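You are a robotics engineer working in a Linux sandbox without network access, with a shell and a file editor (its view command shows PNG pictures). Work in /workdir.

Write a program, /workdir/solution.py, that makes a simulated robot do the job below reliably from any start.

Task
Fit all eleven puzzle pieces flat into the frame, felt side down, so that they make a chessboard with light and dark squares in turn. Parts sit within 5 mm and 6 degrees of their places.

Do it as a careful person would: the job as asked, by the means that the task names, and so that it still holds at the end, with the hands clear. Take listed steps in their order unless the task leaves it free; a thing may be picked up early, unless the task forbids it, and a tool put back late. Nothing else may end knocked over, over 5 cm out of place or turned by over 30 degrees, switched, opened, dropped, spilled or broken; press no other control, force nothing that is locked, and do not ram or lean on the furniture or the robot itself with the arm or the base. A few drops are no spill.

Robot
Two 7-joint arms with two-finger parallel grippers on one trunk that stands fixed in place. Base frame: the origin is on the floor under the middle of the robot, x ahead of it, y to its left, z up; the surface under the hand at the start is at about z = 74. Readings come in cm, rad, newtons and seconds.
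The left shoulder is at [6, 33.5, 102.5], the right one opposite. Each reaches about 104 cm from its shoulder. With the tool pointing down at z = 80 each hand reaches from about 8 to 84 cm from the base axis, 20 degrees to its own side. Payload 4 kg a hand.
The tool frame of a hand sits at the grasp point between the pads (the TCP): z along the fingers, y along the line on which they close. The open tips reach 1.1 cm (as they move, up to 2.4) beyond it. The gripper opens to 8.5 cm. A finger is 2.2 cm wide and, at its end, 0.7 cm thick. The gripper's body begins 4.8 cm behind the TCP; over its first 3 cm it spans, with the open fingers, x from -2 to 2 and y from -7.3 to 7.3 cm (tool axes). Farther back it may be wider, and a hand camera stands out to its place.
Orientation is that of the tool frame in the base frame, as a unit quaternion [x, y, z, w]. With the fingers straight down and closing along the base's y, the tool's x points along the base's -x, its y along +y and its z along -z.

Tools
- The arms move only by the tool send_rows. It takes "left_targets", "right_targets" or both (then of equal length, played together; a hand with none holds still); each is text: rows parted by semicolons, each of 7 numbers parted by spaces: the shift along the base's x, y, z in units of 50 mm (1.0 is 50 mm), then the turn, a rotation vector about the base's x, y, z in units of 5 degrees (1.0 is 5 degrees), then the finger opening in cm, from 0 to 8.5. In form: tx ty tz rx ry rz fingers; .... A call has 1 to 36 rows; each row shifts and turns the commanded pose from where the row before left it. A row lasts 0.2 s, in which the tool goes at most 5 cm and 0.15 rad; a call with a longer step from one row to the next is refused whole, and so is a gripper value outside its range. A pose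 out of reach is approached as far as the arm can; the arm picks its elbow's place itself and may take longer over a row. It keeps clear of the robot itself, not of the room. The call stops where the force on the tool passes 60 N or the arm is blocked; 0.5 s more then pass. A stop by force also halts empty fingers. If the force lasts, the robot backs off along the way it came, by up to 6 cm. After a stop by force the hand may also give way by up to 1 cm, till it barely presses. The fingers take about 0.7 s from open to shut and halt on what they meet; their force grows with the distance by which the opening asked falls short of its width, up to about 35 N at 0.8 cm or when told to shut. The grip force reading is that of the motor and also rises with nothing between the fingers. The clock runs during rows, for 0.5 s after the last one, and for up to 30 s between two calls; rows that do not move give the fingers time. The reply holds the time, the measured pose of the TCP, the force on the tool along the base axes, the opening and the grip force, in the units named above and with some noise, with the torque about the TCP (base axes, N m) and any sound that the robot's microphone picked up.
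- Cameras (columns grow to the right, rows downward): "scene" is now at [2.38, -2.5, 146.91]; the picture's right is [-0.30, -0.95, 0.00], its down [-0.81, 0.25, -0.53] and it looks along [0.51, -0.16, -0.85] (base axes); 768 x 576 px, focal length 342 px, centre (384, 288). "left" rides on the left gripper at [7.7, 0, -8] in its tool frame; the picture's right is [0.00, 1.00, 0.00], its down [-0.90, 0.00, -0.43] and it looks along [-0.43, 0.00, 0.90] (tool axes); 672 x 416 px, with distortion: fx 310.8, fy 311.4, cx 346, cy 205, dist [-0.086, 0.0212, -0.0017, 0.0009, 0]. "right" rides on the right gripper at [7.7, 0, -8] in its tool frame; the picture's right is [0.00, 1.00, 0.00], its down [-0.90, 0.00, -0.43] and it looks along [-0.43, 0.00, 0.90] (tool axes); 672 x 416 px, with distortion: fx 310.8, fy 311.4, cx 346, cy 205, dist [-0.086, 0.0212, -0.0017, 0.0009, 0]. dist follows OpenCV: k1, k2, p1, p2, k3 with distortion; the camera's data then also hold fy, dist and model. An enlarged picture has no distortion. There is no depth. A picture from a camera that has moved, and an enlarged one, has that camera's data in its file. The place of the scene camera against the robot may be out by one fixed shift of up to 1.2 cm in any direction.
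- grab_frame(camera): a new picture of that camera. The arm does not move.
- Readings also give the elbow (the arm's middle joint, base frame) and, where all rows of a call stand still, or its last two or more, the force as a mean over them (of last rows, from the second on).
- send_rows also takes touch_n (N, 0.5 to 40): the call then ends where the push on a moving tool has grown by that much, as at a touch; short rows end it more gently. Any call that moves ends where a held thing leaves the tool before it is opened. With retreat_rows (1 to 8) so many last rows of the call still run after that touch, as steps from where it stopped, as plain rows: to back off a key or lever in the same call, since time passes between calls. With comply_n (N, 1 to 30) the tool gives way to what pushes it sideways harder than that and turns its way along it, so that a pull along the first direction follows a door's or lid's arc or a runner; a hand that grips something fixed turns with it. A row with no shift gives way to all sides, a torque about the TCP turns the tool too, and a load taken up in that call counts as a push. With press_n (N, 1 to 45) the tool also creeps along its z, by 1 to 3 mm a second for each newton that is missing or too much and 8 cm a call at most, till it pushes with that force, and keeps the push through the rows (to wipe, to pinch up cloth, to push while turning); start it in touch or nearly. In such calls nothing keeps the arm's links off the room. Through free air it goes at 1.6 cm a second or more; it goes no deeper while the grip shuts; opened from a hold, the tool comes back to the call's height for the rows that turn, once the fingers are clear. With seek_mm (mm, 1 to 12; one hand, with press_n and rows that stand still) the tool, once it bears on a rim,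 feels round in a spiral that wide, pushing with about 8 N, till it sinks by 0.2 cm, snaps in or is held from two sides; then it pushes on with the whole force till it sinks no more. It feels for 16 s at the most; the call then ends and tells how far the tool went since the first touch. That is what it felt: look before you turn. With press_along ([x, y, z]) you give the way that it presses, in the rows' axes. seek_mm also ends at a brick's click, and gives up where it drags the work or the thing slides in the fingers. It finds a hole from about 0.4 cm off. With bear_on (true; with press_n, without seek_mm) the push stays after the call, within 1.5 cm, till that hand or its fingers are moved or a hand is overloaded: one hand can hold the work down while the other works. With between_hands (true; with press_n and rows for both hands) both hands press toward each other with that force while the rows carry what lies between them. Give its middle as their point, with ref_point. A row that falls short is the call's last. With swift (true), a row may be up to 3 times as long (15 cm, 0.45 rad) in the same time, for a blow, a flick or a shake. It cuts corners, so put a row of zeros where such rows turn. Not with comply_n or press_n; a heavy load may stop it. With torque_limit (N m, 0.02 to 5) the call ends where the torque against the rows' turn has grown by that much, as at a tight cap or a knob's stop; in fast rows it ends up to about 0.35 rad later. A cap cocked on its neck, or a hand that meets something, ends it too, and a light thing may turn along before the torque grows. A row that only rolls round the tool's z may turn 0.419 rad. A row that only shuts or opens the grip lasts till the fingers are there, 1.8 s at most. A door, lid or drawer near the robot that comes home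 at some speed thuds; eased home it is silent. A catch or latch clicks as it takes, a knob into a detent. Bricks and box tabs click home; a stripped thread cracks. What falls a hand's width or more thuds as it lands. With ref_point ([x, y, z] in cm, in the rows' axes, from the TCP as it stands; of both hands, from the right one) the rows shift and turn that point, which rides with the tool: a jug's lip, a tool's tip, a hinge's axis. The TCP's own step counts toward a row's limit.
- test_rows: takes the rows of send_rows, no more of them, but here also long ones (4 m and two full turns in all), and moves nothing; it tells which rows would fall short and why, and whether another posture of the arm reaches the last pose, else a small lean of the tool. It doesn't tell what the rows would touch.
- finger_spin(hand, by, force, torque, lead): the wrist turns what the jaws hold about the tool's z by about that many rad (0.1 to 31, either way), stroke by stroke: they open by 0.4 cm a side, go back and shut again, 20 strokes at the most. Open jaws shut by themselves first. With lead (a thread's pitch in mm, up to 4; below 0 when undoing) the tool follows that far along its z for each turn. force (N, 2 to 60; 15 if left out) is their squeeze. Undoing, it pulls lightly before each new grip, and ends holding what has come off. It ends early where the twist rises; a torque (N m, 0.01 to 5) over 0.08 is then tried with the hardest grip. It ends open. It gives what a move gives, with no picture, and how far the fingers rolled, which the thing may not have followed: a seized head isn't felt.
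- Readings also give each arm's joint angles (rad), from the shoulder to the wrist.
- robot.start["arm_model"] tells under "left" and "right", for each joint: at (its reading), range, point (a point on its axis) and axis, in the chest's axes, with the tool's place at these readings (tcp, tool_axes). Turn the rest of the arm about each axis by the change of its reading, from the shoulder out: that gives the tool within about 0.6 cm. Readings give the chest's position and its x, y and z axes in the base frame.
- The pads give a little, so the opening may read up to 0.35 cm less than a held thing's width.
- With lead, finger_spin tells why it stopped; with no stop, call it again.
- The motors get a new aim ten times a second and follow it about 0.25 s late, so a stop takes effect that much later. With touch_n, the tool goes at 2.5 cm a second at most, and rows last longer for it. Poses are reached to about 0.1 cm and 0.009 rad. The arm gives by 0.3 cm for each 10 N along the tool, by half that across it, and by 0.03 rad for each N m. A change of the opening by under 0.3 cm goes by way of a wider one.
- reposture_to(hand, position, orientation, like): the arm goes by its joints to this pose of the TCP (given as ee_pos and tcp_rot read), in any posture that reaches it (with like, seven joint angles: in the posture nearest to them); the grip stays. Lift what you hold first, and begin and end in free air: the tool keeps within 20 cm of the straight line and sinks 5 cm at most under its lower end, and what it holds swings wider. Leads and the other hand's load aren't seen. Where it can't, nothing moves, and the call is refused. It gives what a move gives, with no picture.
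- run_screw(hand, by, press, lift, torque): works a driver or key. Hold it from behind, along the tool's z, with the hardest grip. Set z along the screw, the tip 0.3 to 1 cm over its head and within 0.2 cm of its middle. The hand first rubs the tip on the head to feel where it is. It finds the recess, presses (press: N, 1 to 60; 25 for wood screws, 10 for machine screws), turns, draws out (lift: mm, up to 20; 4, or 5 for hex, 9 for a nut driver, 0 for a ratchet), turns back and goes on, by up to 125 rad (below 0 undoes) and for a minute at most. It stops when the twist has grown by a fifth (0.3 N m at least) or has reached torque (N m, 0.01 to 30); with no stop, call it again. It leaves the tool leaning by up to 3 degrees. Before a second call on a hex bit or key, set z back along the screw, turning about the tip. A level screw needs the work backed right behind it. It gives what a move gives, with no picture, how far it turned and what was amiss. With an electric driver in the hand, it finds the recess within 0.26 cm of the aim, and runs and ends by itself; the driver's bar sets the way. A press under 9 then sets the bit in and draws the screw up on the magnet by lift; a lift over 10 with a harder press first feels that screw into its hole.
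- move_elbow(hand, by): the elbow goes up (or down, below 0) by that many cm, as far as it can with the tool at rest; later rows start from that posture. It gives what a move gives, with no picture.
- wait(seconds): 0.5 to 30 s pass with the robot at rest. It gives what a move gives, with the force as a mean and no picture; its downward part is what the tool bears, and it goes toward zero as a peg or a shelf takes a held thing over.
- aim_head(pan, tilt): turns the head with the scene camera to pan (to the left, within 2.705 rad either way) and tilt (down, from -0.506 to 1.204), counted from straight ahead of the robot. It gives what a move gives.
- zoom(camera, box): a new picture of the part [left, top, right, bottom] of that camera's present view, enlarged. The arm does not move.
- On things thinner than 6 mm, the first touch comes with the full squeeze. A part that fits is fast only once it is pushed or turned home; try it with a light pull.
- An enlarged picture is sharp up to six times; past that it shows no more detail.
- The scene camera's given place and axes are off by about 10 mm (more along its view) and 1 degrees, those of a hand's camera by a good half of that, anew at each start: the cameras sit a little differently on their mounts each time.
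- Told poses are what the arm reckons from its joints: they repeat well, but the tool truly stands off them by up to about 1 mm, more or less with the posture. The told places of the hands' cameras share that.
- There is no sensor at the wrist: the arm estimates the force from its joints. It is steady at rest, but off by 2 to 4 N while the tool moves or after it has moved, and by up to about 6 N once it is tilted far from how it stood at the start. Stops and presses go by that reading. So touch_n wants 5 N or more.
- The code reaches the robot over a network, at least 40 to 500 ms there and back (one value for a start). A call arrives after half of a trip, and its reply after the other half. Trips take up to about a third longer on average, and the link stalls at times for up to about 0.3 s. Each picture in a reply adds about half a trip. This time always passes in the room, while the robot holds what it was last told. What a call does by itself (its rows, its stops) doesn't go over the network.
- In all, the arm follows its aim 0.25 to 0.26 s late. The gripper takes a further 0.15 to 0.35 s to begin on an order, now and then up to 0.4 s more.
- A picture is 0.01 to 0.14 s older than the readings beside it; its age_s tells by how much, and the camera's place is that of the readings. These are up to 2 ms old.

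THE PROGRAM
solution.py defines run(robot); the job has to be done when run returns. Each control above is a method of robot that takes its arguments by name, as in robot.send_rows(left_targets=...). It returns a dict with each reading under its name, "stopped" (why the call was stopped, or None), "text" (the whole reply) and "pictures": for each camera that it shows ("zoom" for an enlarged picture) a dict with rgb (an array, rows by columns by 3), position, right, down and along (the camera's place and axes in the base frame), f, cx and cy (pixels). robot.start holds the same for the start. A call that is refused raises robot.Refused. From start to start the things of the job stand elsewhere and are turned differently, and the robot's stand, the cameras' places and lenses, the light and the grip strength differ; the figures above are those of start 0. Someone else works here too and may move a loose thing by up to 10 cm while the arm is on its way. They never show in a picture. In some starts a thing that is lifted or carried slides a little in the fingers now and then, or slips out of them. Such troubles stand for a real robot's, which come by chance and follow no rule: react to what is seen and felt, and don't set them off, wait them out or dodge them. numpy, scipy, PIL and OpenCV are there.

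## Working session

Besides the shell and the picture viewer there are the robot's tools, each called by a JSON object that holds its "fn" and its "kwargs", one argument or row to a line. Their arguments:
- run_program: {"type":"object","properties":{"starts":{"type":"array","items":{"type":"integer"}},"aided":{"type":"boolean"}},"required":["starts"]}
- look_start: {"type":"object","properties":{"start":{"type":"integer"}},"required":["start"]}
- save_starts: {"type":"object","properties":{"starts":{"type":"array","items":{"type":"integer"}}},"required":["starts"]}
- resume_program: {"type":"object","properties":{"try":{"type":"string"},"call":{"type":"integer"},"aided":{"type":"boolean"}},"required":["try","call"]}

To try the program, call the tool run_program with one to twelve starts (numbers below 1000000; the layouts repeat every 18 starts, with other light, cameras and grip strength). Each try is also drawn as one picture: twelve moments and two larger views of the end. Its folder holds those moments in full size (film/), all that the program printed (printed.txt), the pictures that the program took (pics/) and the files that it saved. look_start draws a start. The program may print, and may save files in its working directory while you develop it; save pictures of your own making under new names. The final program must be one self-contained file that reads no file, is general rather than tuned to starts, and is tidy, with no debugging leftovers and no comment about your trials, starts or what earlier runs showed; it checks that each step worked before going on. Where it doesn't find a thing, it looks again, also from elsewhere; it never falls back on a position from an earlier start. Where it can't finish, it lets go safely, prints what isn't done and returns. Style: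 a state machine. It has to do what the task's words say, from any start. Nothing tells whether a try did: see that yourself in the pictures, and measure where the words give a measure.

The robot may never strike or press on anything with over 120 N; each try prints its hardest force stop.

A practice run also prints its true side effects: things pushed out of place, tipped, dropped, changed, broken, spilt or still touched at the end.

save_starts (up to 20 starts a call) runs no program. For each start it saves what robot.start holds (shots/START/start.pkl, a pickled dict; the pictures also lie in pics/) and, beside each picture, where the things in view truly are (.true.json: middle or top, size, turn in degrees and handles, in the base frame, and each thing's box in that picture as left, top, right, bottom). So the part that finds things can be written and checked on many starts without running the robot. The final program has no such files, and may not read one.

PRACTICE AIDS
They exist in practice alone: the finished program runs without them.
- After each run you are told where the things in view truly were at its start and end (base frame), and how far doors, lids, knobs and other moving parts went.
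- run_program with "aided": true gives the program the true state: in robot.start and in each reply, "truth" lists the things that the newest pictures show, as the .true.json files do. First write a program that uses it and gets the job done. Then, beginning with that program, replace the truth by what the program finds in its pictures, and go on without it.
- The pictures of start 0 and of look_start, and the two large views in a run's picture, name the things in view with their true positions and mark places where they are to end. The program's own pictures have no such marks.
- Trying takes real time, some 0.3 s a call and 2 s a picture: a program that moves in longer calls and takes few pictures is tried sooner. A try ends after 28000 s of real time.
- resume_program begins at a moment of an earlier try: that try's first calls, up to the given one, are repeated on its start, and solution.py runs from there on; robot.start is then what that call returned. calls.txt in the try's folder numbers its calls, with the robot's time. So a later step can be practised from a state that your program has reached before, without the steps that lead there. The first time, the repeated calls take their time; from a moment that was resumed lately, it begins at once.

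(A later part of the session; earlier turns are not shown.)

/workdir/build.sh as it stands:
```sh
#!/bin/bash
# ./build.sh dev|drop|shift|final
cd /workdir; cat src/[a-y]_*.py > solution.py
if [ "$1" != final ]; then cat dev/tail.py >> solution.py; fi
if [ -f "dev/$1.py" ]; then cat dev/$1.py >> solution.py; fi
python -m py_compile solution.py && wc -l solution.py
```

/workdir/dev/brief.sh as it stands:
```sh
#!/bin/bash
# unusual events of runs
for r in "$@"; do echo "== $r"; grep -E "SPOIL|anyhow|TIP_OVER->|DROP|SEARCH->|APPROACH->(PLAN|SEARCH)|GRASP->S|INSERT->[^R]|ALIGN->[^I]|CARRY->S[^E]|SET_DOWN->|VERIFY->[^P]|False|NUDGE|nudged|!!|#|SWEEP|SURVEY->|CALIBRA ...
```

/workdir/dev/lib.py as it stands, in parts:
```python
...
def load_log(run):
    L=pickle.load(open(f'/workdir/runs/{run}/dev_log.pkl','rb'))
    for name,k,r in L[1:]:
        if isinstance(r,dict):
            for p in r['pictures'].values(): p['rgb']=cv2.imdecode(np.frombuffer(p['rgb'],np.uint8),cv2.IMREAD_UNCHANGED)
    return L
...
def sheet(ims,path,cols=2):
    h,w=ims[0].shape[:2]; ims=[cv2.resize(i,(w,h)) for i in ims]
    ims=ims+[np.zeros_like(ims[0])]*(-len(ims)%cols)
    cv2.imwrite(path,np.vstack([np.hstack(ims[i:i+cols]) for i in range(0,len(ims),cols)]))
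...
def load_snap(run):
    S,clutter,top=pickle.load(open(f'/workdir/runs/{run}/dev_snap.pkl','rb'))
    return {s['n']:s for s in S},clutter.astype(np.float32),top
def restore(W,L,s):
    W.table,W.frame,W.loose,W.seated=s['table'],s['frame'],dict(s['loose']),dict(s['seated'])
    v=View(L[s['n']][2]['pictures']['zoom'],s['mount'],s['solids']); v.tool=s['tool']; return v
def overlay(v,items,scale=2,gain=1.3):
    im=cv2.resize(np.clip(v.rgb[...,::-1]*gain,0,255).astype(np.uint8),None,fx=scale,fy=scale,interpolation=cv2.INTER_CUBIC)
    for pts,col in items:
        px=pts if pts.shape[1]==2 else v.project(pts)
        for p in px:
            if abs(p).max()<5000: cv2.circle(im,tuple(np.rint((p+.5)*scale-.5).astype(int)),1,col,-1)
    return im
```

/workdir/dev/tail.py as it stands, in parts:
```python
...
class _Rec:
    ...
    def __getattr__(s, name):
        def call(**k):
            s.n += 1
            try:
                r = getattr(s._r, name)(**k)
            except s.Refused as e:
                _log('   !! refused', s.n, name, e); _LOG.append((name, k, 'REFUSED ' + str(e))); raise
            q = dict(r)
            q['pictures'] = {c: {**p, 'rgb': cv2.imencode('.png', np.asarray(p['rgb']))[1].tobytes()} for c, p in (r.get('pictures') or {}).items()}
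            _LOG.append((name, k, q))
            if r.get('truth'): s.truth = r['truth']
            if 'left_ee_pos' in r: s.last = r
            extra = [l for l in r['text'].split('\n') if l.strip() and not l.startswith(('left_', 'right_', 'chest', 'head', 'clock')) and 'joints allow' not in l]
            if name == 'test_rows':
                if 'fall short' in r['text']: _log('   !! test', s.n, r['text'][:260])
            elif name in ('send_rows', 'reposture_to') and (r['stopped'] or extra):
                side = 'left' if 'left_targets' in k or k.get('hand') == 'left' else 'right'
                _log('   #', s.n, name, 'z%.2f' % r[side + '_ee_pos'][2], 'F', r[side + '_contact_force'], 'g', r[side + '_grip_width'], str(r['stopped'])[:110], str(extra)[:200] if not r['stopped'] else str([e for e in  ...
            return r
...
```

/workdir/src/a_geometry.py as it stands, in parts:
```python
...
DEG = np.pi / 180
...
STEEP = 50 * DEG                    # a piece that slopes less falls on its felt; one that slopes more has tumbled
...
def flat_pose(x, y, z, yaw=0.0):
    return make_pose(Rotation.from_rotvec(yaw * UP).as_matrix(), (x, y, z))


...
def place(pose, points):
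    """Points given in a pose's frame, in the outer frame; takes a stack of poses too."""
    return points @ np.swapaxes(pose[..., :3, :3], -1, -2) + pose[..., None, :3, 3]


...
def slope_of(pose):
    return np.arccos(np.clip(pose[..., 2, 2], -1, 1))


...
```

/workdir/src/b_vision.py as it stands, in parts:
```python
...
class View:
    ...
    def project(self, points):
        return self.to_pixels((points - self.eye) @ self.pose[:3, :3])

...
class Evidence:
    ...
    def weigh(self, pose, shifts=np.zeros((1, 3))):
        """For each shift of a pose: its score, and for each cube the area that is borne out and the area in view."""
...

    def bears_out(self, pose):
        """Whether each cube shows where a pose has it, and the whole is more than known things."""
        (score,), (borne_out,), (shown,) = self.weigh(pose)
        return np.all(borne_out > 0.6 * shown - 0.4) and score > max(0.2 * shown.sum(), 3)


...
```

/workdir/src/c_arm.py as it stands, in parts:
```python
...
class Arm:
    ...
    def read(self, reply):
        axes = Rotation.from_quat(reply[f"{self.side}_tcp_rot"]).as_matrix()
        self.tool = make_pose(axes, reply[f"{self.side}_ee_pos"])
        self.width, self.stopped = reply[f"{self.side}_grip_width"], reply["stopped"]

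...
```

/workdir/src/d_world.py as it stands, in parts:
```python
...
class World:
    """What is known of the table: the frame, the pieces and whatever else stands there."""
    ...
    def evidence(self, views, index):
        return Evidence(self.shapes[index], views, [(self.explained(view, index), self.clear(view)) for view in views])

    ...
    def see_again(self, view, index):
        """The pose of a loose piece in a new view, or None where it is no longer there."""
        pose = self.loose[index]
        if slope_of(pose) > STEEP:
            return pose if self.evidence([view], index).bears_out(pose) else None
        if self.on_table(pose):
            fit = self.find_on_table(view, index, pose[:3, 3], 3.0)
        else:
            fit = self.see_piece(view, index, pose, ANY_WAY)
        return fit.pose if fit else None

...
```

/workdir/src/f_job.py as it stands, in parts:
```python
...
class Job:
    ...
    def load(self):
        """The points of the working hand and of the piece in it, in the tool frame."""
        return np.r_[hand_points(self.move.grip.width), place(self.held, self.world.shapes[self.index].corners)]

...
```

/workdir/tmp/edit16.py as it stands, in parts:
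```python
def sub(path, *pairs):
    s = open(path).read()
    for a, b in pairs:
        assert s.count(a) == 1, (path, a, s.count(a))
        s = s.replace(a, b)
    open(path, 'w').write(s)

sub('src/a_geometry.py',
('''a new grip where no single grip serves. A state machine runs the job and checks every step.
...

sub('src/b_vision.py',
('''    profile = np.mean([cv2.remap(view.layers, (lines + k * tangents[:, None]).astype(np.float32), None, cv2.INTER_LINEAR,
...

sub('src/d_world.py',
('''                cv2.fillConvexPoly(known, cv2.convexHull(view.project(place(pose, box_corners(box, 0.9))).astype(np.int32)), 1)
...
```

View /workdir/tmp/card.png

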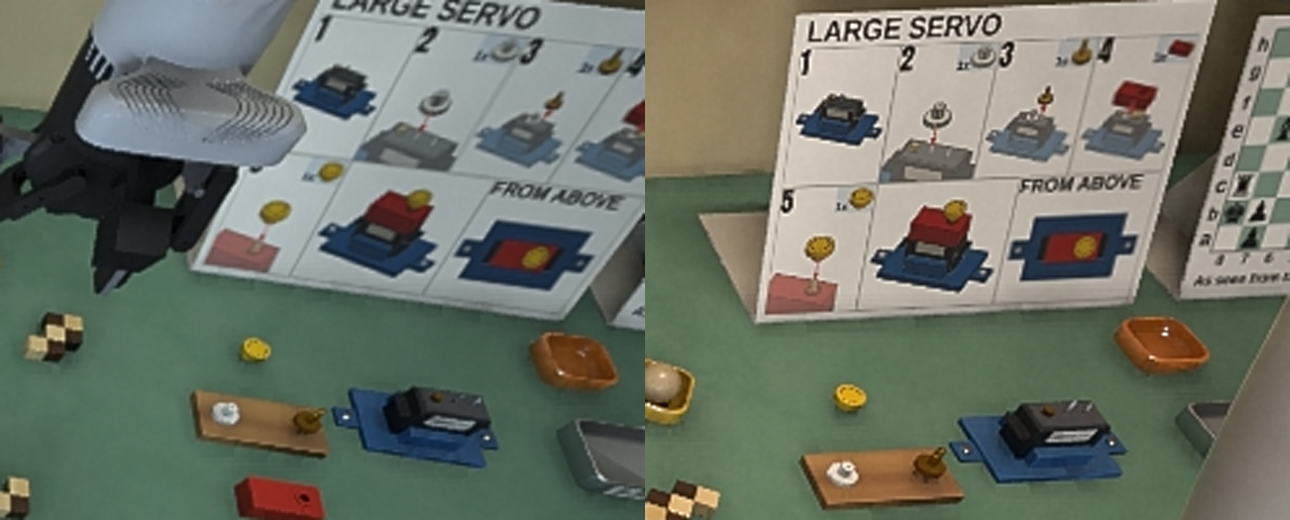

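```bash
cd /workdir && cp -r src tmp/src_016 && ./build.sh shift
```

```text
2033 solution.py
```

{"fn": "run_program", "kwargs": {
  "starts": [16,11,2,7],
  "aided": true
}}

```text
start 16: the program ran to its end; ended at 762 s after 535 calls; force stops 0; side effects: none; picture: runs/017_start16/film.png
truly, at the start (base frame, cm): puzzle frame middle [59.5, -7.0, 74.8], turned 106.0 degrees; puzzle piece middle [78.4, -24.7, 74.9], turned 52.0 degrees; puzzle piece middle [53.4, -48.9, 74.9], turned -120.0 degrees; puzzle piece middle [39.0, -24.8, 74.9], turned -96.0 degrees; puzzle piece middle [41.8, 13.4, 74.9], turned -14.0 degrees; puzzle piece middle [49.7, -29.6, 74.9], turned -57.0 degrees; puzzle piece middle [52.0, 16.3, 74.9], turned -28.0 degrees; puzzle piece middle [61.4, 12.5, 74.9], turned 81.0 degrees; puzzle piece middle [37.5, -41.1, 74.9], turned 38.0 degrees; puzzle piece middle [70.6, 24.8, 74.9], turned -78.0 degrees; puzzle piece middle [36.3, -0.5, 74.9], turned -178.0 degrees; puzzle piece middle [37.8, -13.5, 74.9], turned 52.0 degrees; trackball ball middle [64.5, -42.5, 76.5], turned 155.0 degrees; small dish middle [64.5, -42.5, 75.1], turned -113.0 degrees
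truly, at the end (base frame, cm): puzzle frame middle [59.5, -7.0, 74.8], turned 106.0 degrees; puzzle piece middle [54.7, -12.5, 75.7], turned 16.0 degrees; puzzle piece middle [58.0, -12.7, 75.7], turned 16.0 degrees; puzzle piece middle [63.1, -12.2, 75.7], turned 16.0 degrees; puzzle piece middle [66.3, -9.0, 75.7], turned 16.0 degrees; puzzle piece middle [63.9, -7.7, 75.7], turned 17.0 degrees; puzzle piece middle [59.8, -7.9, 75.7], turned 17.0 degrees; puzzle piece middle [54.4, -7.4, 75.7], turned 15.0 degrees; puzzle piece middle [63.4, -2.7, 75.7], turned 16.0 degrees; puzzle piece middle [53.2, -3.6, 75.7], turned 16.0 degrees; puzzle piece middle [57.1, -2.4, 75.7], turned 17.0 degrees; puzzle piece middle [61.6, -0.1, 75.7], turned 16.0 degrees; new gear middle [49.7, -61.0, 76.0], turned -90.0 degrees; gear cover middle [39.7, -65.0, 75.3], turned -90.0 degrees; gear holder middle [49.7, -65.0, 75.0], turned -90.0 degrees; output gear middle [49.7, -69.0, 76.9], turned -90.0 degrees
1 of 11 pieces lie in their places.
2 of 11 pieces lie in their places.
3 of 11 pieces lie in their places.
4 of 11 pieces lie in their places.
5 of 11 pieces lie in their places.
6 of 11 pieces lie in their places.
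7 of 11 pieces lie in their places.
8 of 11 pieces lie in their places.
9 of 11 pieces lie in their places.
10 of 11 pieces lie in their places.
11 of 11 pieces lie in their places.
All eleven pieces lie in the frame.

start 11: the program ran to its end; ended at 893 s after 566 calls; force stops 0; side effects: none; picture: runs/017_start11/film.png
truly, at the start (base frame, cm): puzzle frame middle [72.1, -15.2, 74.8], turned -85.0 degrees; puzzle piece middle [78.7, -34.4, 74.9], turned 136.0 degrees; puzzle piece middle [53.7, -52.2, 74.9], turned -159.0 degrees; puzzle piece middle [68.6, -33.1, 74.9], turned -146.0 degrees; puzzle piece middle [75.0, 15.5, 74.9], turned -155.0 degrees; puzzle piece middle [54.8, -27.1, 74.9], turned 90.0 degrees; puzzle piece middle [68.8, 5.3, 74.9], turned -51.0 degrees; puzzle piece middle [53.5, 15.9, 74.9], turned 178.0 degrees; puzzle piece middle [51.5, -36.2, 74.9], turned -22.0 degrees; puzzle piece middle [64.4, 22.4, 74.9], turned 118.0 degrees; puzzle piece middle [50.2, -10.4, 74.9], turned -93.0 degrees; puzzle piece middle [85.5, 1.4, 74.9], turned -8.0 degrees; trackball ball middle [70.7, -45.3, 76.5], turned 166.0 degrees; small dish middle [70.7, -45.3, 75.1], turned -102.0 degrees; new gear middle [64.7, -66.0, 76.0], turned -90.0 degrees; gear cover middle [54.7, -70.0, 75.3], turned -90.0 degrees
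truly, at the end (base frame, cm): puzzle frame middle [72.1, -15.2, 74.8], turned -85.0 degrees; puzzle piece middle [66.4, -19.8, 75.7], turned 5.0 degrees; puzzle piece middle [69.5, -20.5, 75.7], turned 5.0 degrees; puzzle piece middle [74.6, -21.1, 75.7], turned 5.0 degrees; puzzle piece middle [78.5, -18.7, 75.7], turned 5.0 degrees; puzzle piece middle [76.3, -16.9, 75.7], turned 4.0 degrees; puzzle piece middle [72.3, -16.2, 75.7], turned 5.0 degrees; puzzle piece middle [67.0, -14.7, 75.7], turned 4.0 degrees; puzzle piece middle [76.9, -11.8, 75.7], turned 4.0 degrees; puzzle piece middle [66.7, -10.6, 75.7], turned 5.0 degrees; puzzle piece middle [70.8, -10.3, 75.7], turned 5.0 degrees; puzzle piece middle [75.7, -8.9, 75.7], turned 4.0 degrees; gear cover middle [54.7, -70.0, 75.3], turned -90.0 degrees; new gear middle [64.7, -66.0, 76.0], turned -90.0 degrees; trackball ball middle [70.7, -45.3, 76.5], turned 166.0 degrees
1 of 11 pieces lie in their places.
2 of 11 pieces lie in their places.
3 of 11 pieces lie in their places.
4 of 11 pieces lie in their places.
5 of 11 pieces lie in their places.
6 of 11 pieces lie in their places.
7 of 11 pieces lie in their places.
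8 of 11 pieces lie in their places.
9 of 11 pieces lie in their places.
10 of 11 pieces lie in their places.
11 of 11 pieces lie in their places.
All eleven pieces lie in the frame.

start 2: the program ran to its end; ended at 994 s after 593 calls; force stops 0; side effects: none; picture: runs/017_start2/film.png
truly, at the start (base frame, cm): puzzle frame middle [68.6, 0.2, 74.8], turned 166.0 degrees; puzzle piece middle [46.9, -28.0, 74.9], turned 173.0 degrees; puzzle piece middle [34.4, -47.8, 74.9], turned 17.0 degrees; puzzle piece middle [46.8, -18.1, 74.9], turned -36.0 degrees; puzzle piece middle [43.4, 0.4, 74.9], turned -88.0 degrees; puzzle piece middle [44.9, -55.9, 74.9], turned -111.0 degrees; puzzle piece middle [69.6, 20.8, 74.9], turned 115.0 degrees; puzzle piece middle [33.0, -2.5, 74.9], turned 10.0 degrees; puzzle piece middle [34.4, -32.2, 74.9], turned -46.0 degrees; puzzle piece middle [43.1, 20.0, 74.9], turned -70.0 degrees; puzzle piece middle [36.7, -13.3, 74.9], turned -41.0 degrees; puzzle piece middle [29.7, 21.2, 74.9], turned 91.0 degrees
truly, at the end (base frame, cm): puzzle frame middle [68.6, 0.1, 74.8], turned 166.0 degrees; puzzle piece middle [75.4, 2.5, 75.7], turned 166.0 degrees; puzzle piece middle [72.8, 4.2, 75.7], turned 166.0 degrees; puzzle piece middle [68.1, 6.5, 75.7], turned 166.0 degrees; puzzle piece middle [63.7, 5.4, 75.7], turned 166.0 degrees; puzzle piece middle [65.2, 3.0, 75.7], turned 166.0 degrees; puzzle piece middle [68.8, 1.0, 75.7], turned 166.0 degrees; puzzle piece middle [73.1, -2.1, 75.7], turned 165.0 degrees; puzzle piece middle [62.9, -1.7, 75.7], turned 166.0 degrees; puzzle piece middle [72.3, -6.0, 75.7], turned 166.0 degrees; puzzle piece middle [68.3, -5.0, 75.7], turned 167.0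 degrees; puzzle piece middle [63.2, -4.8, 75.7], turned 166.0 degrees; new gear middle [44.7, -66.0, 76.0], turned -90.0 degrees; trackball ball middle [61.8, -48.8, 76.5], turned -153.0 degrees; gear cover middle [34.7, -70.0, 75.3], turned -90.0 degrees; gear holder middle [44.7, -70.0, 75.0], turned -90.0 degrees
Piece L./DL/LD/D. slipped in the fingers or out of them.
2 of 11 pieces lie in their places.
3 of 11 pieces lie in their places.
4 of 11 pieces lie in their places.
5 of 11 pieces lie in their places.
6 of 11 pieces lie in their places.
7 of 11 pieces lie in their places.
8 of 11 pieces lie in their places.
9 of 11 pieces lie in their places.
10 of 11 pieces lie in their places.
11 of 11 pieces lie in their places.
All eleven pieces lie in the frame.

start 7: the program ran to its end; ended at 891 s after 535 calls; force stops 0; side effects: none; picture: runs/017_start7/film.png
truly, at the start (base frame, cm): puzzle frame middle [54.7, 0.8, 74.8], turned -176.0 degrees; puzzle piece middle [64.4, -34.0, 74.9], turned 32.0 degrees; puzzle piece middle [51.0, -47.5, 74.9], turned 56.0 degrees; puzzle piece middle [49.6, -28.7, 74.9], turned -108.0 degrees; puzzle piece middle [74.5, -11.9, 74.9], turned 36.0 degrees; puzzle piece middle [51.5, -18.7, 74.9], turned 94.0 degrees; puzzle piece middle [49.8, 25.8, 74.9], turned -20.0 degrees; puzzle piece middle [57.8, 33.6, 74.9], turned 96.0 degrees; puzzle piece middle [62.3, -18.2, 74.9], turned -20.0 degrees; puzzle piece middle [76.2, 25.3, 74.9], turned -22.0 degrees; puzzle piece middle [66.6, 19.2, 74.9], turned 117.0 degrees; puzzle piece middle [81.4, 4.7, 74.9], turned -34.0 degrees
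truly, at the end (base frame, cm): puzzle frame middle [54.7, 0.9, 74.8], turned -176.0 degrees; puzzle piece middle [50.3, 6.6, 75.7], turned -86.0 degrees; puzzle piece middle [49.5, 3.5, 75.7], turned -86.0 degrees; puzzle piece middle [48.9, -1.6, 75.7], turned -85.0 degrees; puzzle piece middle [51.2, -5.4, 75.7], turned -86.0 degrees; puzzle piece middle [53.1, -3.3, 75.7], turned -86.0 degrees; puzzle piece middle [53.8, 0.8, 75.7], turned -86.0 degrees; puzzle piece middle [55.4, 5.9, 75.7], turned -86.0 degrees; puzzle piece middle [58.2, -4.0, 75.7], turned -86.0 degrees; puzzle piece middle [59.4, 6.2, 75.7], turned -86.0 degrees; puzzle piece middle [59.7, 2.2, 75.7], turned -86.0 degrees; puzzle piece middle [61.1, -2.7, 75.7], turned -86.0 degrees; gear cover middle [49.7, -65.0, 75.3], turned -90.0 degrees; new gear middle [59.7, -61.0, 76.0], turned -90.0 degrees; gear holder middle [59.7, -65.0, 75.0], turned -90.0 degrees; output gear middle [59.7, -69.0, 76.9], turned -90.0 degrees
1 of 11 pieces lie in their places.
2 of 11 pieces lie in their places.
3 of 11 pieces lie in their places.
4 of 11 pieces lie in their places.
5 of 11 pieces lie in their places.
6 of 11 pieces lie in their places.
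7 of 11 pieces lie in their places.
8 of 11 pieces lie in their places.
9 of 11 pieces lie in their places.
10 of 11 pieces lie in their places.
11 of 11 pieces lie in their places.
All eleven pieces lie in the frame.
```

```bash
cd /workdir; ./build.sh drop
```

```text
2041 solution.py
```

{"fn": "run_program", "kwargs": {
  "starts": [108,116,121,123],
  "aided": true
}}

```text
start 108: the program ran to its end; ended at 1061 s after 702 calls; force stops 0; side effects: none; picture: runs/018_start108/film.png
truly, at the start (base frame, cm): puzzle frame middle [48.7, -12.0, 74.8], turned -90.0 degrees; puzzle piece middle [32.5, -1.5, 74.9], turned 86.0 degrees; puzzle piece middle [57.8, -40.7, 74.9], turned 13.0 degrees; puzzle piece middle [71.8, -16.3, 74.9], turned 116.0 degrees; puzzle piece middle [69.1, 5.9, 74.9], turned -149.0 degrees; puzzle piece middle [31.3, -35.9, 74.9], turned -59.0 degrees; puzzle piece middle [42.4, 18.3, 74.9], turned -68.0 degrees; puzzle piece middle [57.4, 25.7, 74.9], turned 13.0 degrees; puzzle piece middle [42.7, -50.9, 74.9], turned 146.0 degrees; puzzle piece middle [32.2, 8.3, 74.9], turned -91.0 degrees; puzzle piece middle [32.0, -21.9, 74.9], turned -127.0 degrees; puzzle piece middle [41.3, 7.4, 74.9], turned -63.0 degrees; trackball ball middle [44.3, -39.1, 76.5], turned 152.0 degrees; small dish middle [44.3, -39.1, 75.1], turned -116.0 degrees
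truly, at the end (base frame, cm): puzzle frame middle [48.7, -12.1, 74.8], turned -90.0 degrees; puzzle piece middle [44.7, -6.0, 75.7], turned -90.0 degrees; puzzle piece middle [43.6, -8.9, 75.7], turned -90.0 degrees; puzzle piece middle [42.6, -14.0, 75.7], turned -89.0 degrees; puzzle piece middle [44.7, -18.1, 75.7], turned -90.0 degrees; puzzle piece middle [46.7, -16.1, 75.7], turned -90.0 degrees; puzzle piece middle [47.6, -12.0, 75.7], turned -90.0 degrees; puzzle piece middle [49.7, -7.0, 75.7], turned -90.0 degrees; puzzle piece middle [51.8, -17.1, 75.7], turned -90.0 degrees; puzzle piece middle [53.7, -7.0, 75.7], turned -90.0 degrees; puzzle piece middle [53.7, -11.0, 75.7], turned -89.0 degrees; puzzle piece middle [54.7, -16.0, 75.7], turned -90.0 degrees; trackball ball middle [44.3, -39.1, 76.5], turned 152.0 degrees; small dish middle [44.3, -39.1, 75.1], turned -116.0 degrees; new gear middle [44.7, -66.0, 76.0], turned -90.0 degrees; gear cover middle [34.7, -70.0, 75.3], turned -90.0 degrees
Piece L./DL/LD/D. slipped in the fingers or out of them.
1 of 11 pieces lie in their places.
Piece LDL/DL./L.. slipped in the fingers or out of them.
2 of 11 pieces lie in their places.
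Piece LDLD/DL.. slipped in the fingers or out of them.
Piece .DL/DLD/..L slipped in the fingers or out of them.
4 of 11 pieces lie in their places.
Piece LD/DL/L./D. slipped in the fingers or out of them.
Piece LD/DL/L./D. slipped in the fingers or out of them.
Piece .D/DL/.D/.L slipped in the fingers or out of them.
6 of 11 pieces lie in their places.
Piece .D./DLD/.DL slipped in the fingers or out of them.
7 of 11 pieces lie in their places.
Piece .DL/.LD/LD. slipped in the fingers or out of them.
8 of 11 pieces lie in their places.
Piece .D./DL./LDL slipped in the fingers or out of them.
9 of 11 pieces lie in their places.
9 of 11 pieces lie in their places.
Piece .L.L/LDLD slipped in the fingers or out of them.
10 of 11 pieces lie in their places.
Piece LD/DL/.D slipped in the fingers or out of them.
11 of 11 pieces lie in their places.
All eleven pieces lie in the frame.

start 116: the program ran to its end; ended at 1185 s after 713 calls; force stops 0; side effects: none; picture: runs/018_start116/film.png
truly, at the start (base frame, cm): puzzle frame middle [73.7, -7.0, 74.8], turned -90.0 degrees; puzzle piece middle [57.1, -10.9, 74.9], turned -35.0 degrees; puzzle piece middle [59.0, -28.8, 74.9], turned 179.0 degrees; puzzle piece middle [66.5, -49.5, 74.9], turned -100.0 degrees; puzzle piece middle [83.0, 34.4, 74.9], turned -140.0 degrees; puzzle piece middle [68.1, -28.1, 74.9], turned 35.0 degrees; puzzle piece middle [55.1, 2.6, 74.9], turned 101.0 degrees; puzzle piece middle [70.9, 17.6, 74.9], turned 32.0 degrees; puzzle piece middle [78.1, -29.1, 74.9], turned -109.0 degrees; puzzle piece middle [71.6, 8.1, 74.9], turned -88.0 degrees; puzzle piece middle [85.7, 14.8, 74.9], turned 143.0 degrees; puzzle piece middle [57.1, 13.7, 74.9], turned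 -91.0 degrees
truly, at the end (base frame, cm): puzzle frame middle [73.7, -7.0, 74.8], turned -90.0 degrees; puzzle piece middle [69.7, -1.0, 75.7], turned -90.0 degrees; puzzle piece middle [68.7, -4.1, 75.7], turned -89.0 degrees; puzzle piece middle [67.7, -9.0, 75.7], turned -89.0 degrees; puzzle piece middle [69.8, -13.1, 75.7], turned -90.0 degrees; puzzle piece middle [71.7, -11.0, 75.7], turned -89.0 degrees; puzzle piece middle [72.7, -7.0, 75.7], turned -90.0 degrees; puzzle piece middle [74.7, -2.0, 75.7], turned -90.0 degrees; puzzle piece middle [76.8, -12.1, 75.7], turned -90.0 degrees; puzzle piece middle [78.8, -2.0, 75.7], turned -90.0 degrees; puzzle piece middle [78.7, -6.0, 75.7], turned -90.0 degrees; puzzle piece middle [79.8, -11.1, 75.7], turned -90.0 degrees; gear cover middle [59.7, -65.0, 75.3], turned -90.0 degrees
Piece L./DL/LD/D. slipped in the fingers or out of them.
1 of 11 pieces lie in their places.
Piece LDL/DL./L.. slipped in the fingers or out of them.
2 of 11 pieces lie in their places.
Piece LDLD/DL.. slipped in the fingers or out of them.
Piece .DL/DLD/..L slipped in the fingers or out of them.
4 of 11 pieces lie in their places.
Piece LD/DL/L./D. slipped in the fingers or out of them.
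4 of 11 pieces lie in their places.
5 of 11 pieces lie in their places.
Piece .D/DL/.D/.L slipped in the fingers or out of them.
6 of 11 pieces lie in their places.
Piece .L.L/LDLD slipped in the fingers or out of them.
7 of 11 pieces lie in their places.
Piece LD/DL/.D slipped in the fingers or out of them.
8 of 11 pieces lie in their places.
Piece .D./DLD/.DL slipped in the fingers or out of them.
9 of 11 pieces lie in their places.
Piece .D./DL./LDL slipped in the fingers or out of them.
10 of 11 pieces lie in their places.
Piece .DL/.LD/LD. slipped in the fingers or out of them.
All eleven pieces lie in the frame.

start 121: the program ran to its end; ended at 1271 s after 810 calls; force stops 0; side effects: none; picture: runs/018_start121/film.png
truly, at the start (base frame, cm): puzzle frame middle [43.7, -7.0, 74.8], turned -90.0 degrees; puzzle piece middle [36.8, -27.3, 74.9], turned 8.0 degrees; puzzle piece middle [32.0, -48.6, 74.9], turned 158.0 degrees; puzzle piece middle [49.6, -33.5, 74.9], turned 175.0 degrees; puzzle piece middle [59.9, 19.2, 74.9], turned 44.0 degrees; puzzle piece middle [22.9, -41.8, 74.9], turned 175.0 degrees; puzzle piece middle [27.9, 20.2, 74.9], turned 150.0 degrees; puzzle piece middle [23.1, 32.0, 74.9], turned -31.0 degrees; puzzle piece middle [63.9, -13.6, 74.9], turned 72.0 degrees; puzzle piece middle [56.1, 30.9, 74.9], turned 23.0 degrees; puzzle piece middle [28.4, 5.3, 74.9], turned 58.0 degrees; puzzle piece middle [50.8, 10.7, 74.9], turned -2.0 degrees; trackball ball middle [46.1, -46.5, 76.5], turned 147.0 degrees; small dish middle [46.1, -46.5, 75.1], turned -121.0 degrees
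truly, at the end (base frame, cm): puzzle frame middle [43.7, -7.0, 74.8], turned -90.0 degrees; puzzle piece middle [39.7, -1.0, 75.7], turned -90.0 degrees; puzzle piece middle [38.7, -4.0, 75.7], turned -90.0 degrees; puzzle piece middle [37.7, -9.0, 75.7], turned -90.0 degrees; puzzle piece middle [39.7, -13.1, 75.7], turned -90.0 degrees; puzzle piece middle [41.7, -11.0, 75.7], turned -90.0 degrees; puzzle piece middle [42.8, -7.1, 75.7], turned -90.0 degrees; puzzle piece middle [44.7, -2.1, 75.7], turned -89.0 degrees; puzzle piece middle [46.8, -12.1, 75.7], turned -90.0 degrees; puzzle piece middle [48.8, -2.0, 75.7], turned -90.0 degrees; puzzle piece middle [48.8, -6.1, 75.7], turned -90.0 degrees; puzzle piece middle [49.8, -11.1, 75.7], turned -90.0 degrees; trackball ball middle [46.1, -46.5, 76.5], turned 147.0 degrees; small dish middle [46.1, -46.5, 75.1], turned -121.0 degrees; new gear middle [39.7, -61.0, 76.0], turned -90.0 degrees; gear holder middle [39.7, -65.0, 75.0], turned -90.0 degrees
Piece L./DL/LD/D. slipped in the fingers or out of them.
Piece L./DL/LD/D. slipped in the fingers or out of them.
1 of 11 pieces lie in their places.
Piece .DL/.LD/LD. slipped in the fingers or out of them.
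Piece .DL/.LD/LD. slipped in the fingers or out of them.
2 of 11 pieces lie in their places.
Piece .D/DL/.D/.L slipped in the fingers or out of them.
3 of 11 pieces lie in their places.
Piece .L.L/LDLD slipped in the fingers or out of them.
4 of 11 pieces lie in their places.
Piece .DL/DLD/..L slipped in the fingers or out of them.
Piece .DL/DLD/..L slipped in the fingers or out of them.
5 of 11 pieces lie in their places.
5 of 11 pieces lie in their places.
5 of 11 pieces lie in their places.
Piece LDLD/DL.. slipped in the fingers or out of them.
6 of 11 pieces lie in their places.
Piece .D./DL./LDL slipped in the fingers or out of them.
Piece .D./DL./LDL slipped in the fingers or out of them.
7 of 11 pieces lie in their places.
Piece LD/DL/.D slipped in the fingers or out of them.
Piece LD/DL/L./D. slipped in the fingers or out of them.
9 of 11 pieces lie in their places.
Piece LDL/DL./L.. slipped in the fingers or out of them.
10 of 11 pieces lie in their places.
Piece .D./DLD/.DL slipped in the fingers or out of them.
11 of 11 pieces lie in their places.
All eleven pieces lie in the frame.

start 123: the program ran to its end; ended at 1031 s after 706 calls; force stops 0; side effects: none; picture: runs/018_start123/film.png
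truly, at the start (base frame, cm): puzzle frame middle [65.5, -15.9, 74.8], turned 88.0 degrees; puzzle piece middle [72.9, -37.3, 74.9], turned -86.0 degrees; puzzle piece middle [54.7, -62.6, 74.9], turned 32.0 degrees; puzzle piece middle [58.6, -32.1, 74.9], turned 7.0 degrees; puzzle piece middle [53.0, 2.0, 74.9], turned 58.0 degrees; puzzle piece middle [58.6, -42.2, 74.9], turned -117.0 degrees; puzzle piece middle [59.5, 10.8, 74.9], turned 81.0 degrees; puzzle piece middle [75.3, 5.9, 74.9], turned 103.0 degrees; puzzle piece middle [58.9, -51.5, 74.9], turned 100.0 degrees; puzzle piece middle [77.4, 21.1, 74.9], turned 153.0 degrees; puzzle piece middle [49.7, -13.5, 74.9], turned -94.0 degrees; puzzle piece middle [86.1, -25.0, 74.9], turned 5.0 degrees
truly, at the end (base frame, cm): puzzle frame middle [65.5, -15.9, 74.8], turned 88.0 degrees; puzzle piece middle [59.3, -19.7, 75.7], turned -2.0 degrees; puzzle piece middle [62.4, -20.8, 75.7], turned -2.0 degrees; puzzle piece middle [67.3, -22.1, 75.7], turned -2.0 degrees; puzzle piece middle [71.4, -20.2, 75.7], turned -2.0 degrees; puzzle piece middle [69.5, -18.0, 75.7], turned -2.0 degrees; puzzle piece middle [65.5, -16.9, 75.7], turned -2.0 degrees; puzzle piece middle [60.6, -14.8, 75.7], turned -2.0 degrees; puzzle piece middle [70.7, -13.0, 75.7], turned -2.0 degrees; puzzle piece middle [60.6, -10.7, 75.7], turned -2.0 degrees; puzzle piece middle [64.8, -10.8, 75.7], turned -2.0 degrees; puzzle piece middle [69.8, -10.0, 75.7], turned -2.0 degrees; gear cover middle [54.7, -75.0, 75.3], turned -90.0 degrees
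Piece L./DL/LD/D. slipped in the fingers or out of them.
1 of 11 pieces lie in their places.
Piece .DL/.LD/LD. slipped in the fingers or out of them.
2 of 11 pieces lie in their places.
Piece LDLD/DL.. slipped in the fingers or out of them.
3 of 11 pieces lie in their places.
Piece .DL/DLD/..L slipped in the fingers or out of them.
4 of 11 pieces lie in their places.
Piece .D/DL/.D/.L slipped in the fingers or out of them.
5 of 11 pieces lie in their places.
Piece .L.L/LDLD slipped in the fingers or out of them.
6 of 11 pieces lie in their places.
Piece LDL/DL./L.. slipped in the fingers or out of them.
7 of 11 pieces lie in their places.
Piece .D./DL./LDL slipped in the fingers or out of them.
8 of 11 pieces lie in their places.
Piece LD/DL/.D slipped in the fingers or out of them.
9 of 11 pieces lie in their places.
Piece LD/DL/L./D. slipped in the fingers or out of them.
10 of 11 pieces lie in their places.
Piece .D./DLD/.DL slipped in the fingers or out of them.
11 of 11 pieces lie in their places.
All eleven pieces lie in the frame.
```

```bash
cd /workdir; cat > dev/forces.py <<'E'
import sys,pickle,numpy as np,glob,os
for d in sys.argv[1:]:
    L=pickle.load(open(d+'/dev_log.pkl','rb')); F=[]
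    for n,(name,k,r) in enumerate(L):
        if isinstance(r,dict) and 'left_contact_force' in r:
            F.append((round(max(np.linalg.norm(r[s+'_contact_force']) for s in('left','right')),1),n,name,'press' if 'press_n' in k else 'touch' if 'touch_n' in k else ''))
    st=[(n,str(r['stopped'])[:70]) for n,(name,k,r) in enumerate(L) if isinstance(r,dict) and r.get('stopped') and 'changed by as much' not in r['stopped'] and 'left the tool' not in r['stopped']]
    snd=[(n,l[:60]) for n,(name,k,r) in enumerate(L) if isinstance(r,dict) for l in r['text'].split('\n') if 'thud' in l.lower() or 'sound' in l.lower()]
    print(os.path.basename(d),sorted(F)[::-1][:3],st,snd[:4],len(snd))
E
python dev/forces.py runs/016_* runs/017_* runs/018_* | sed "s/np.float64//g; s/'send_rows', //g" | cut -c1-260; cd runs; ../dev/brief.sh 018_start121 | grep -v "CALIBRATE->" | cut -c1-120 | head -90
```

```text
016_start36 [((5.4), 264, 'touch'), ((4.2), 91, 'touch'), ((3.9), 175, 'touch')] [] [] 0
016_start37 [((3.4), 120, 'touch'), ((3.3), 295, 'touch'), ((3.0), 219, '')] [] [] 0
016_start38 [((4.3), 14, ''), ((4.0), 71, ''), ((3.9), 258, '')] [] [] 0
016_start39 [((5.3), 175, ''), ((5.3), 170, 'touch'), ((4.7), 178, '')] [] [] 0
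016_start40 [((4.7), 126, 'touch'), ((4.5), 160, ''), ((4.3), 348, '')] [] [] 0
016_start41 [((3.8), 320, ''), ((3.8), 145, 'touch'), ((3.8), 79, '')] [] [] 0
016_start42 [((5.5), 275, 'touch'), ((5.5), 234, ''), ((5.4), 69, '')] [] [] 0
016_start43 [((6.5), 88, 'touch'), ((5.3), 202, 'touch'), ((4.8), 175, 'touch')] [] [] 0
016_start44 [((5.1), 118, 'touch'), ((4.5), 281, 'touch'), ((3.8), 256, 'touch')] [] [] 0
016_start45 [((5.7), 357, 'touch'), ((5.1), 332, ''), ((4.1), 261, '')] [] [] 0
016_start46 [((5.1), 114, 'touch'), ((4.1), 304, ''), ((3.6), 365, '')] [] [] 0
016_start47 [((5.8), 262, ''), ((5.6), 168, 'touch'), ((5.6), 91, 'touch')] [] [] 0
017_start11 [((5.2), 299, 'touch'), ((4.8), 456, ''), ((4.3), 333, 'touch')] [] [] 0
017_start16 [((5.6), 313, 'touch'), ((4.4), 438, ''), ((4.3), 329, '')] [] [] 0
017_start2 [((7.2), 352, 'touch'), ((5.6), 349, 'touch'), ((5.3), 351, 'touch')] [] [] 0
017_start7 [((4.3), 67, ''), ((4.2), 532, ''), ((4.2), 93, 'touch')] [] [] 0
018_start108 [((11.1), 574, 'press'), ((7.8), 293, ''), ((7.1), 653, '')] [] [] 0
018_start116 [((10.6), 521, 'press'), ((10.5), 349, 'press'), ((9.6), 356, 'press')] [] [] 0
018_start121 [((10.8), 408, 'press'), ((9.9), 401, 'press'), ((9.1), 415, 'press')] [] [] 0
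018_start123 [((9.7), 211, 'press'), ((6.9), 482, ''), ((5.4), 508, '')] [] [] 0
== 018_start121
SURVEY->CALIBRATE 3-10 frame (43.58 -5.31 74.00 y-1.4 s0.0) missing []
SURVEY->PLAN 56-65 frame (43.62 -6.90 73.92 y-90.2 s0.0) missing []
DROP loose 0 [+26.35 -2.80 +99.1d z+2.69 s0.0]
SEARCH->PLAN 82-84 (38.68 -26.92 75.72 y12.9 s0.0) truth [38.8, -27.0, 74.9] y13.0 t0
 # 98 send_rows z80.62 F [-0.9, -0.7, -0.8] g 2.65 stopped in row 10 (left hand): left
CARRY->SLIPPED 97-98 
 anyhow 0 4 (39.67 -20.54 76.65 y-15.2 s13.0)
 file 0 [+19.49 +0.04 +74.4d z+0.13 s13.0] False
SEARCH->PLAN 101-112 (39.67 -20.54 76.65 y-15.2 s13.0) truth [39.7, -20.4, 75.7] y-15.0 t13
DROP rim 1 [+6.55 -4.30 -36.7d z+3.66 s13.2]
 anyhow 1 4 (32.20 -11.64 76.99 y-130.6 s24.2)
 file 1 [+7.73 -6.39 -40.5d z+0.47 s24.2] False
SEARCH->PLAN 164-175 (32.20 -11.64 76.99 y-130.6 s24.2) truth [32.7, -11.8, 76.0] y-130.0 t25
 # 189 send_rows z81.17 F [-0.7, -0.3, 0.1] g 4.63 stopped in row 5 (left hand): left
GRASP->SLIPPED 182-190 width 4.63
 anyhow 1 4 (31.58 -12.31 76.82 y-130.7 s20.6)
 file 1 [+8.25 -7.03 -41.2d z+0.30 s20.6] False
SEARCH->PLAN 193-204 (31.58 -12.31 76.82 y-130.7 s20.6) truth [32.1, -12.2, 75.8] y-131.0 t21
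DROP slot 3 [-0.22 -0.25 -2.9d z+2.33 s0.2]
 anyhow 3 4 (39.30 -12.86 77.03 y-92.4 s6.2)
 file 3 [-0.19 -0.33 -2.9d z+0.51 s6.2] False
SEARCH->PLAN 250-261 (39.30 -12.86 77.03 y-92.4 s6.2) truth [39.3, -12.8, 76.1] y-93.0 t6
DROP board 2 [+0.74 +1.89 +18.9d z+2.81 s4.2]
 anyhow 2 4 (39.54 -9.68 78.48 y-70.0 s0.2)
 file 2 [+0.75 +1.86 +20.2d z+1.96 s0.2] False
SEARCH->PLAN 311-322 (39.54 -9.68 78.48 y-70.0 s0.2) truth [39.6, -9.8, 77.5] y-70.0 t0
GRASP->SLIPPED 357-364 width 2.65
SEARCH->PLAN 367-369 (63.54 -14.29 75.72 y67.4 s0.0) truth [63.5, -14.4, 74.9] y67.0 t0
DROP slot 7 [-0.18 +0.16 -2.9d z+2.41 s0.3]
 anyhow 7 4 (47.07 -11.91 76.48 y-92.4 s0.8)
 file 7 [-0.14 +0.33 -2.2d z-0.04 s0.8] False
SEARCH->PLAN 385-396 (47.07 -11.91 76.48 y-92.4 s0.8) truth [47.0, -11.9, 75.7] y-93.0 t0
PLAN->NUDGE 397-396 piece 7
 nudged 7 [-0.14 +0.33 -2.2d z-0.04 s0.8] -> [-0.00 -0.00 -0.0d z-0.04 s0.8]
 # 400 send_rows z78.94 F [-0.8, 0.0, 0.2] g 3.8 stopped in row 8 (right hand): touch
NUDGE->VERIFY 397-402 
PLAN->NUDGE 404-403 piece 7
 nudged 7 [-0.07 +0.23 -2.2d z-0.00 s0.0] -> [+0.00 +0.00 +0.0d z-0.00 s0.0]
 # 407 send_rows z78.97 F [-1.3, -0.1, 1.3] g 3.8 stopped in row 8 (right hand): touch
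NUDGE->VERIFY 404-409 
PLAN->NUDGE 411-410 piece 7
 nudged 7 [-0.03 +0.19 -2.1d z-0.00 s0.0] -> [-0.00 +0.00 +0.0d z-0.00 s0.0]
 # 414 send_rows z78.96 F [0.0, 1.1, 0.5] g 3.8 stopped in row 9 (right hand): touch
NUDGE->VERIFY 411-416 
DROP rim 10 [+3.10 +4.16 +4.8d z+2.73 s1.0]
 anyhow 10 4 (57.79 -13.78 75.88 y-79.5 s90.1)
 file 10 [+2.73 +8.01 +10.6d z-0.64 s90.1] False
SEARCH->PLAN 436-447 (57.79 -13.78 75.88 y-79.5 s90.1) truth [56.8, -13.9, 76.0] y-79.0 t90
APPROACH->SEARCH 448-450 
 anyhow 10 4 (57.76 -13.77 75.87 y-79.2 s90.9)
 file 10 [+2.63 +8.16 +11.3d z-0.65 s90.9] False
SEARCH->PLAN 451-462 (57.76 -13.77 75.87 y-79.2 s90.9) truth [56.8, -13.9, 76.0] y-79.0 t90
APPROACH->SEARCH 463-465 
 anyhow 10 4 (57.79 -13.76 75.87 y-79.2 s90.9)
 file 10 [+2.65 +8.17 +11.2d z-0.65 s90.9] False
SEARCH->PLAN 466-477 (57.79 -13.76 75.87 y-79.2 s90.9) truth [56.8, -13.9, 76.0] y-79.0 t90
TIP_OVER->SEARCH 491-495 
SEARCH->PLAN 496-498 (62.26 -15.32 75.72 y-67.4 s0.0) truth [62.4, -15.3, 74.9] y-68.0 t0
 # 519 send_rows z79.81 F [-1.0, -1.2, 0.6] g 3.93 stopped in row 7 (right hand): touch
INSERT->ALIGN 519-521 
GRASP->SLIPPED 537-544 width 4.63
SEARCH->PLAN 547-549 (26.72 6.47 75.72 y54.9 s0.0) truth [26.7, 6.4, 74.9] y55.0 t0
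DROP board 9 [-3.12 -5.76 -18.1d z+3.23 s9.0]
 anyhow 9 4 (42.96 -2.79 78.18 y-110.3 s3.9)
 file 9 [-3.21 -5.78 -20.1d z+1.66 s3.9] False
SEARCH->PLAN 568-579 (42.96 -2.79 78.18 y-110.3 s3.9) truth [42.9, -2.8, 77.5] y-110.0 t0
DROP slot 5 [+0.15 +0.35 -2.8d z+2.43 s0.3]
 anyhow 5 4 (42.75 -7.18 76.46 y-89.5 s10.6)
SEARCH->PLAN 631-642 (42.75 -7.18 76.52 y-89.5 s0.0) truth [42.8, -7.2, 75.7] y-89.0 t0
DROP board 4 [+1.06 -0.14 +5.2d z+3.51 s12.8]
 # 667 send_rows z85.75 F [-0.3, 0.9, -0.3] g 8.53 None ['left hand out of reach, approached as far as the arm can: row 
 anyhow 4 4 (41.92 -10.32 78.34 y-87.2 s38.7)
 file 4 [-0.75 +0.35 +2.4d z+1.82 s38.7] False
SEARCH->PLAN 663-674 (41.92 -10.32 78.34 y-87.2 s38.7) truth [41.7, -10.8, 77.5] y-88.0 t37
 # 716 send_rows z80.39 F [-3.9, -2.1, -0.4] g 4.63 stopped in row 12 (left hand): left
SEARCH->PLAN 719-721 (54.62 17.56 75.72 y-8.6 s0.0) truth [54.8, 17.5, 74.9] y-9.0 t0
DROP slot 6 [-0.35 -0.34 -2.1d z+2.41 s0.2]
 anyhow 6 4 (45.01 -2.19 77.66 y-93.7 s21.3)
 file 6 [+0.16 +0.33 -3.5d z+1.14 s21.3] False
SEARCH->PLAN 768-779 (45.01 -2.19 77.66 y-93.7 s21.3) truth [44.7, -2.0, 76.9] y-94.0 t24
PLAN->INSPECT 806-805 
INSPECT->DONE 806-808
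```

```bash
cd /workdir && cat > dev/t_hover.py <<'E'
exec(open('dev/lib.py').read())
import re
W=World(); ims=[]
for run in sys.argv[1:]:
    L=load_log(run); S,W.clutter,W.table_top=load_snap(run)
    for line in open(f'runs/{run}/dev_log.txt'):
        m=re.match(r'APPROACH->(\w+) calls (\d+)-(\d+)',line)
        if not m: continue
        for n in range(int(m[2]),int(m[3])+1):
            if n in S and S[n]['index'] in S[n]['loose'] and slope_of(S[n]['loose'][S[n]['index']])>STEEP:
                s=S[n]; v=restore(W,L,s); i=s['index']; pose=W.loose[i]; E=W.evidence([v],i)
                (sc,),(b,),(sh,)=E.weigh(pose)
                others=[flat_pose(r*np.cos(a),r*np.sin(a),0)@pose for r in (1,2,3,4) for a in np.arange(0,6.28,.3)]
                o=np.array([E.weigh(p)[1].sum()/max(E.weigh(p)[2].sum(),1) for p in others]).reshape(4,-1).max(1)
                print(run,n,m[1],i,'s%.0f'%(slope_of(pose)/DEG),'score %.1f/%.1f ratio %.2f'%(sc,sh.sum(),b.sum()/sh.sum()),'slack %.2f'%(b-.6*sh+.4).min(),'shifted',o.round(2))
                if m[1]=='SEARCH':
                    px=v.project(pose[None,:3,3])[0].astype(int); im=overlay(v,[(place(pose,W.shapes[i].corners),(0,0,255))],2)
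                    x,y=np.clip(2*px-200,0,(1344-400,832-400)); ims.append(im[y:y+400,x:x+400]); print('   ',(b/np.maximum(sh,.01)).round(2),sh.round(1))
if ims: sheet(ims,'tmp/v.png',3)
E
python dev/t_hover.py $(cd runs; ls -d 015_* 018_*)
```

```text
015_start0 166 GRASP 3 s90 score 14.8/19.5 ratio 0.88 slack 0.63 shifted [0.68 0.42 0.23 0.28]
015_start0 319 GRASP 0 s180 score 6.1/6.4 ratio 0.98 slack 0.40 shifted [0.65 0.41 0.44 0.26]
015_start0 524 GRASP 5 s90 score 11.7/11.9 ratio 0.99 slack 0.40 shifted [0.48 0.14 0.22 0.45]
015_start5 150 GRASP 10 s90 score 7.8/8.0 ratio 0.99 slack 0.40 shifted [0.49 0.15 0.1  0.08]
015_start5 301 SEARCH 9 s180 score 5.7/10.1 ratio 0.78 slack -0.38 shifted [0.62 0.5  0.5  0.34]
    [0.36 0.   0.99 0.   0.   0.98] [3.3 0.  3.4 0.  0.  3.4]
015_start5 318 GRASP 9 s180 score 7.8/9.6 ratio 0.91 slack 0.40 shifted [0.68 0.45 0.4  0.23]
015_start5 527 GRASP 8 s89 score 11.4/11.9 ratio 0.98 slack 0.40 shifted [0.84 0.65 0.5  0.46]
018_start121 450 SEARCH 10 s90 score 13.2/25.8 ratio 0.76 slack -0.39 shifted [0.64 0.5  0.42 0.4 ]
    [0.98 0.25 0.99 0.57 0.6  1.  ] [2.3 2.3 5.3 5.2 5.4 5.4]
018_start121 465 SEARCH 10 s91 score 15.0/24.5 ratio 0.81 slack -0.32 shifted [0.64 0.46 0.39 0.37]
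    [1.   0.21 0.99 0.66 0.71 1.  ] [1.8 1.8 5.2 5.1 5.3 5.3]
018_start121 482 GRASP 10 s91 score 13.4/16.3 ratio 0.91 slack 0.40 shifted [0.66 0.35 0.22 0.26]
```

View /workdir/tmp/v.png

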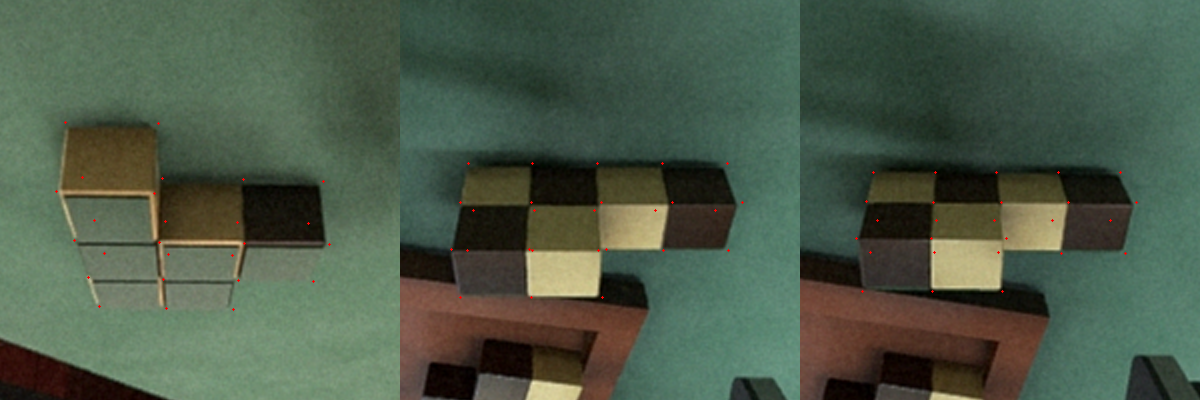

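```bash
cd /workdir && python - <<'E'
exec(open('tmp/edit16.py').read().split("sub('src/a_geo")[0])
sub('src/b_vision.py',
('''    def bears_out(self, pose):
''','''    def share(self, pose):
        """The share of the area in view that shows where a pose has it."""
        _, borne_out, shown = self.weigh(pose)
        return borne_out.sum() / max(shown.sum(), 1)

    def bears_out(self, pose):
'''))
sub('src/d_world.py',
('''            return pose if self.evidence([view], index).bears_out(pose) else None
''','''            return pose if self.evidence([view], index).share(pose) > 0.7 else None
'''))
E
./build.sh dev; ls shots | wc -l
```

```text
2017 solution.py
18
```

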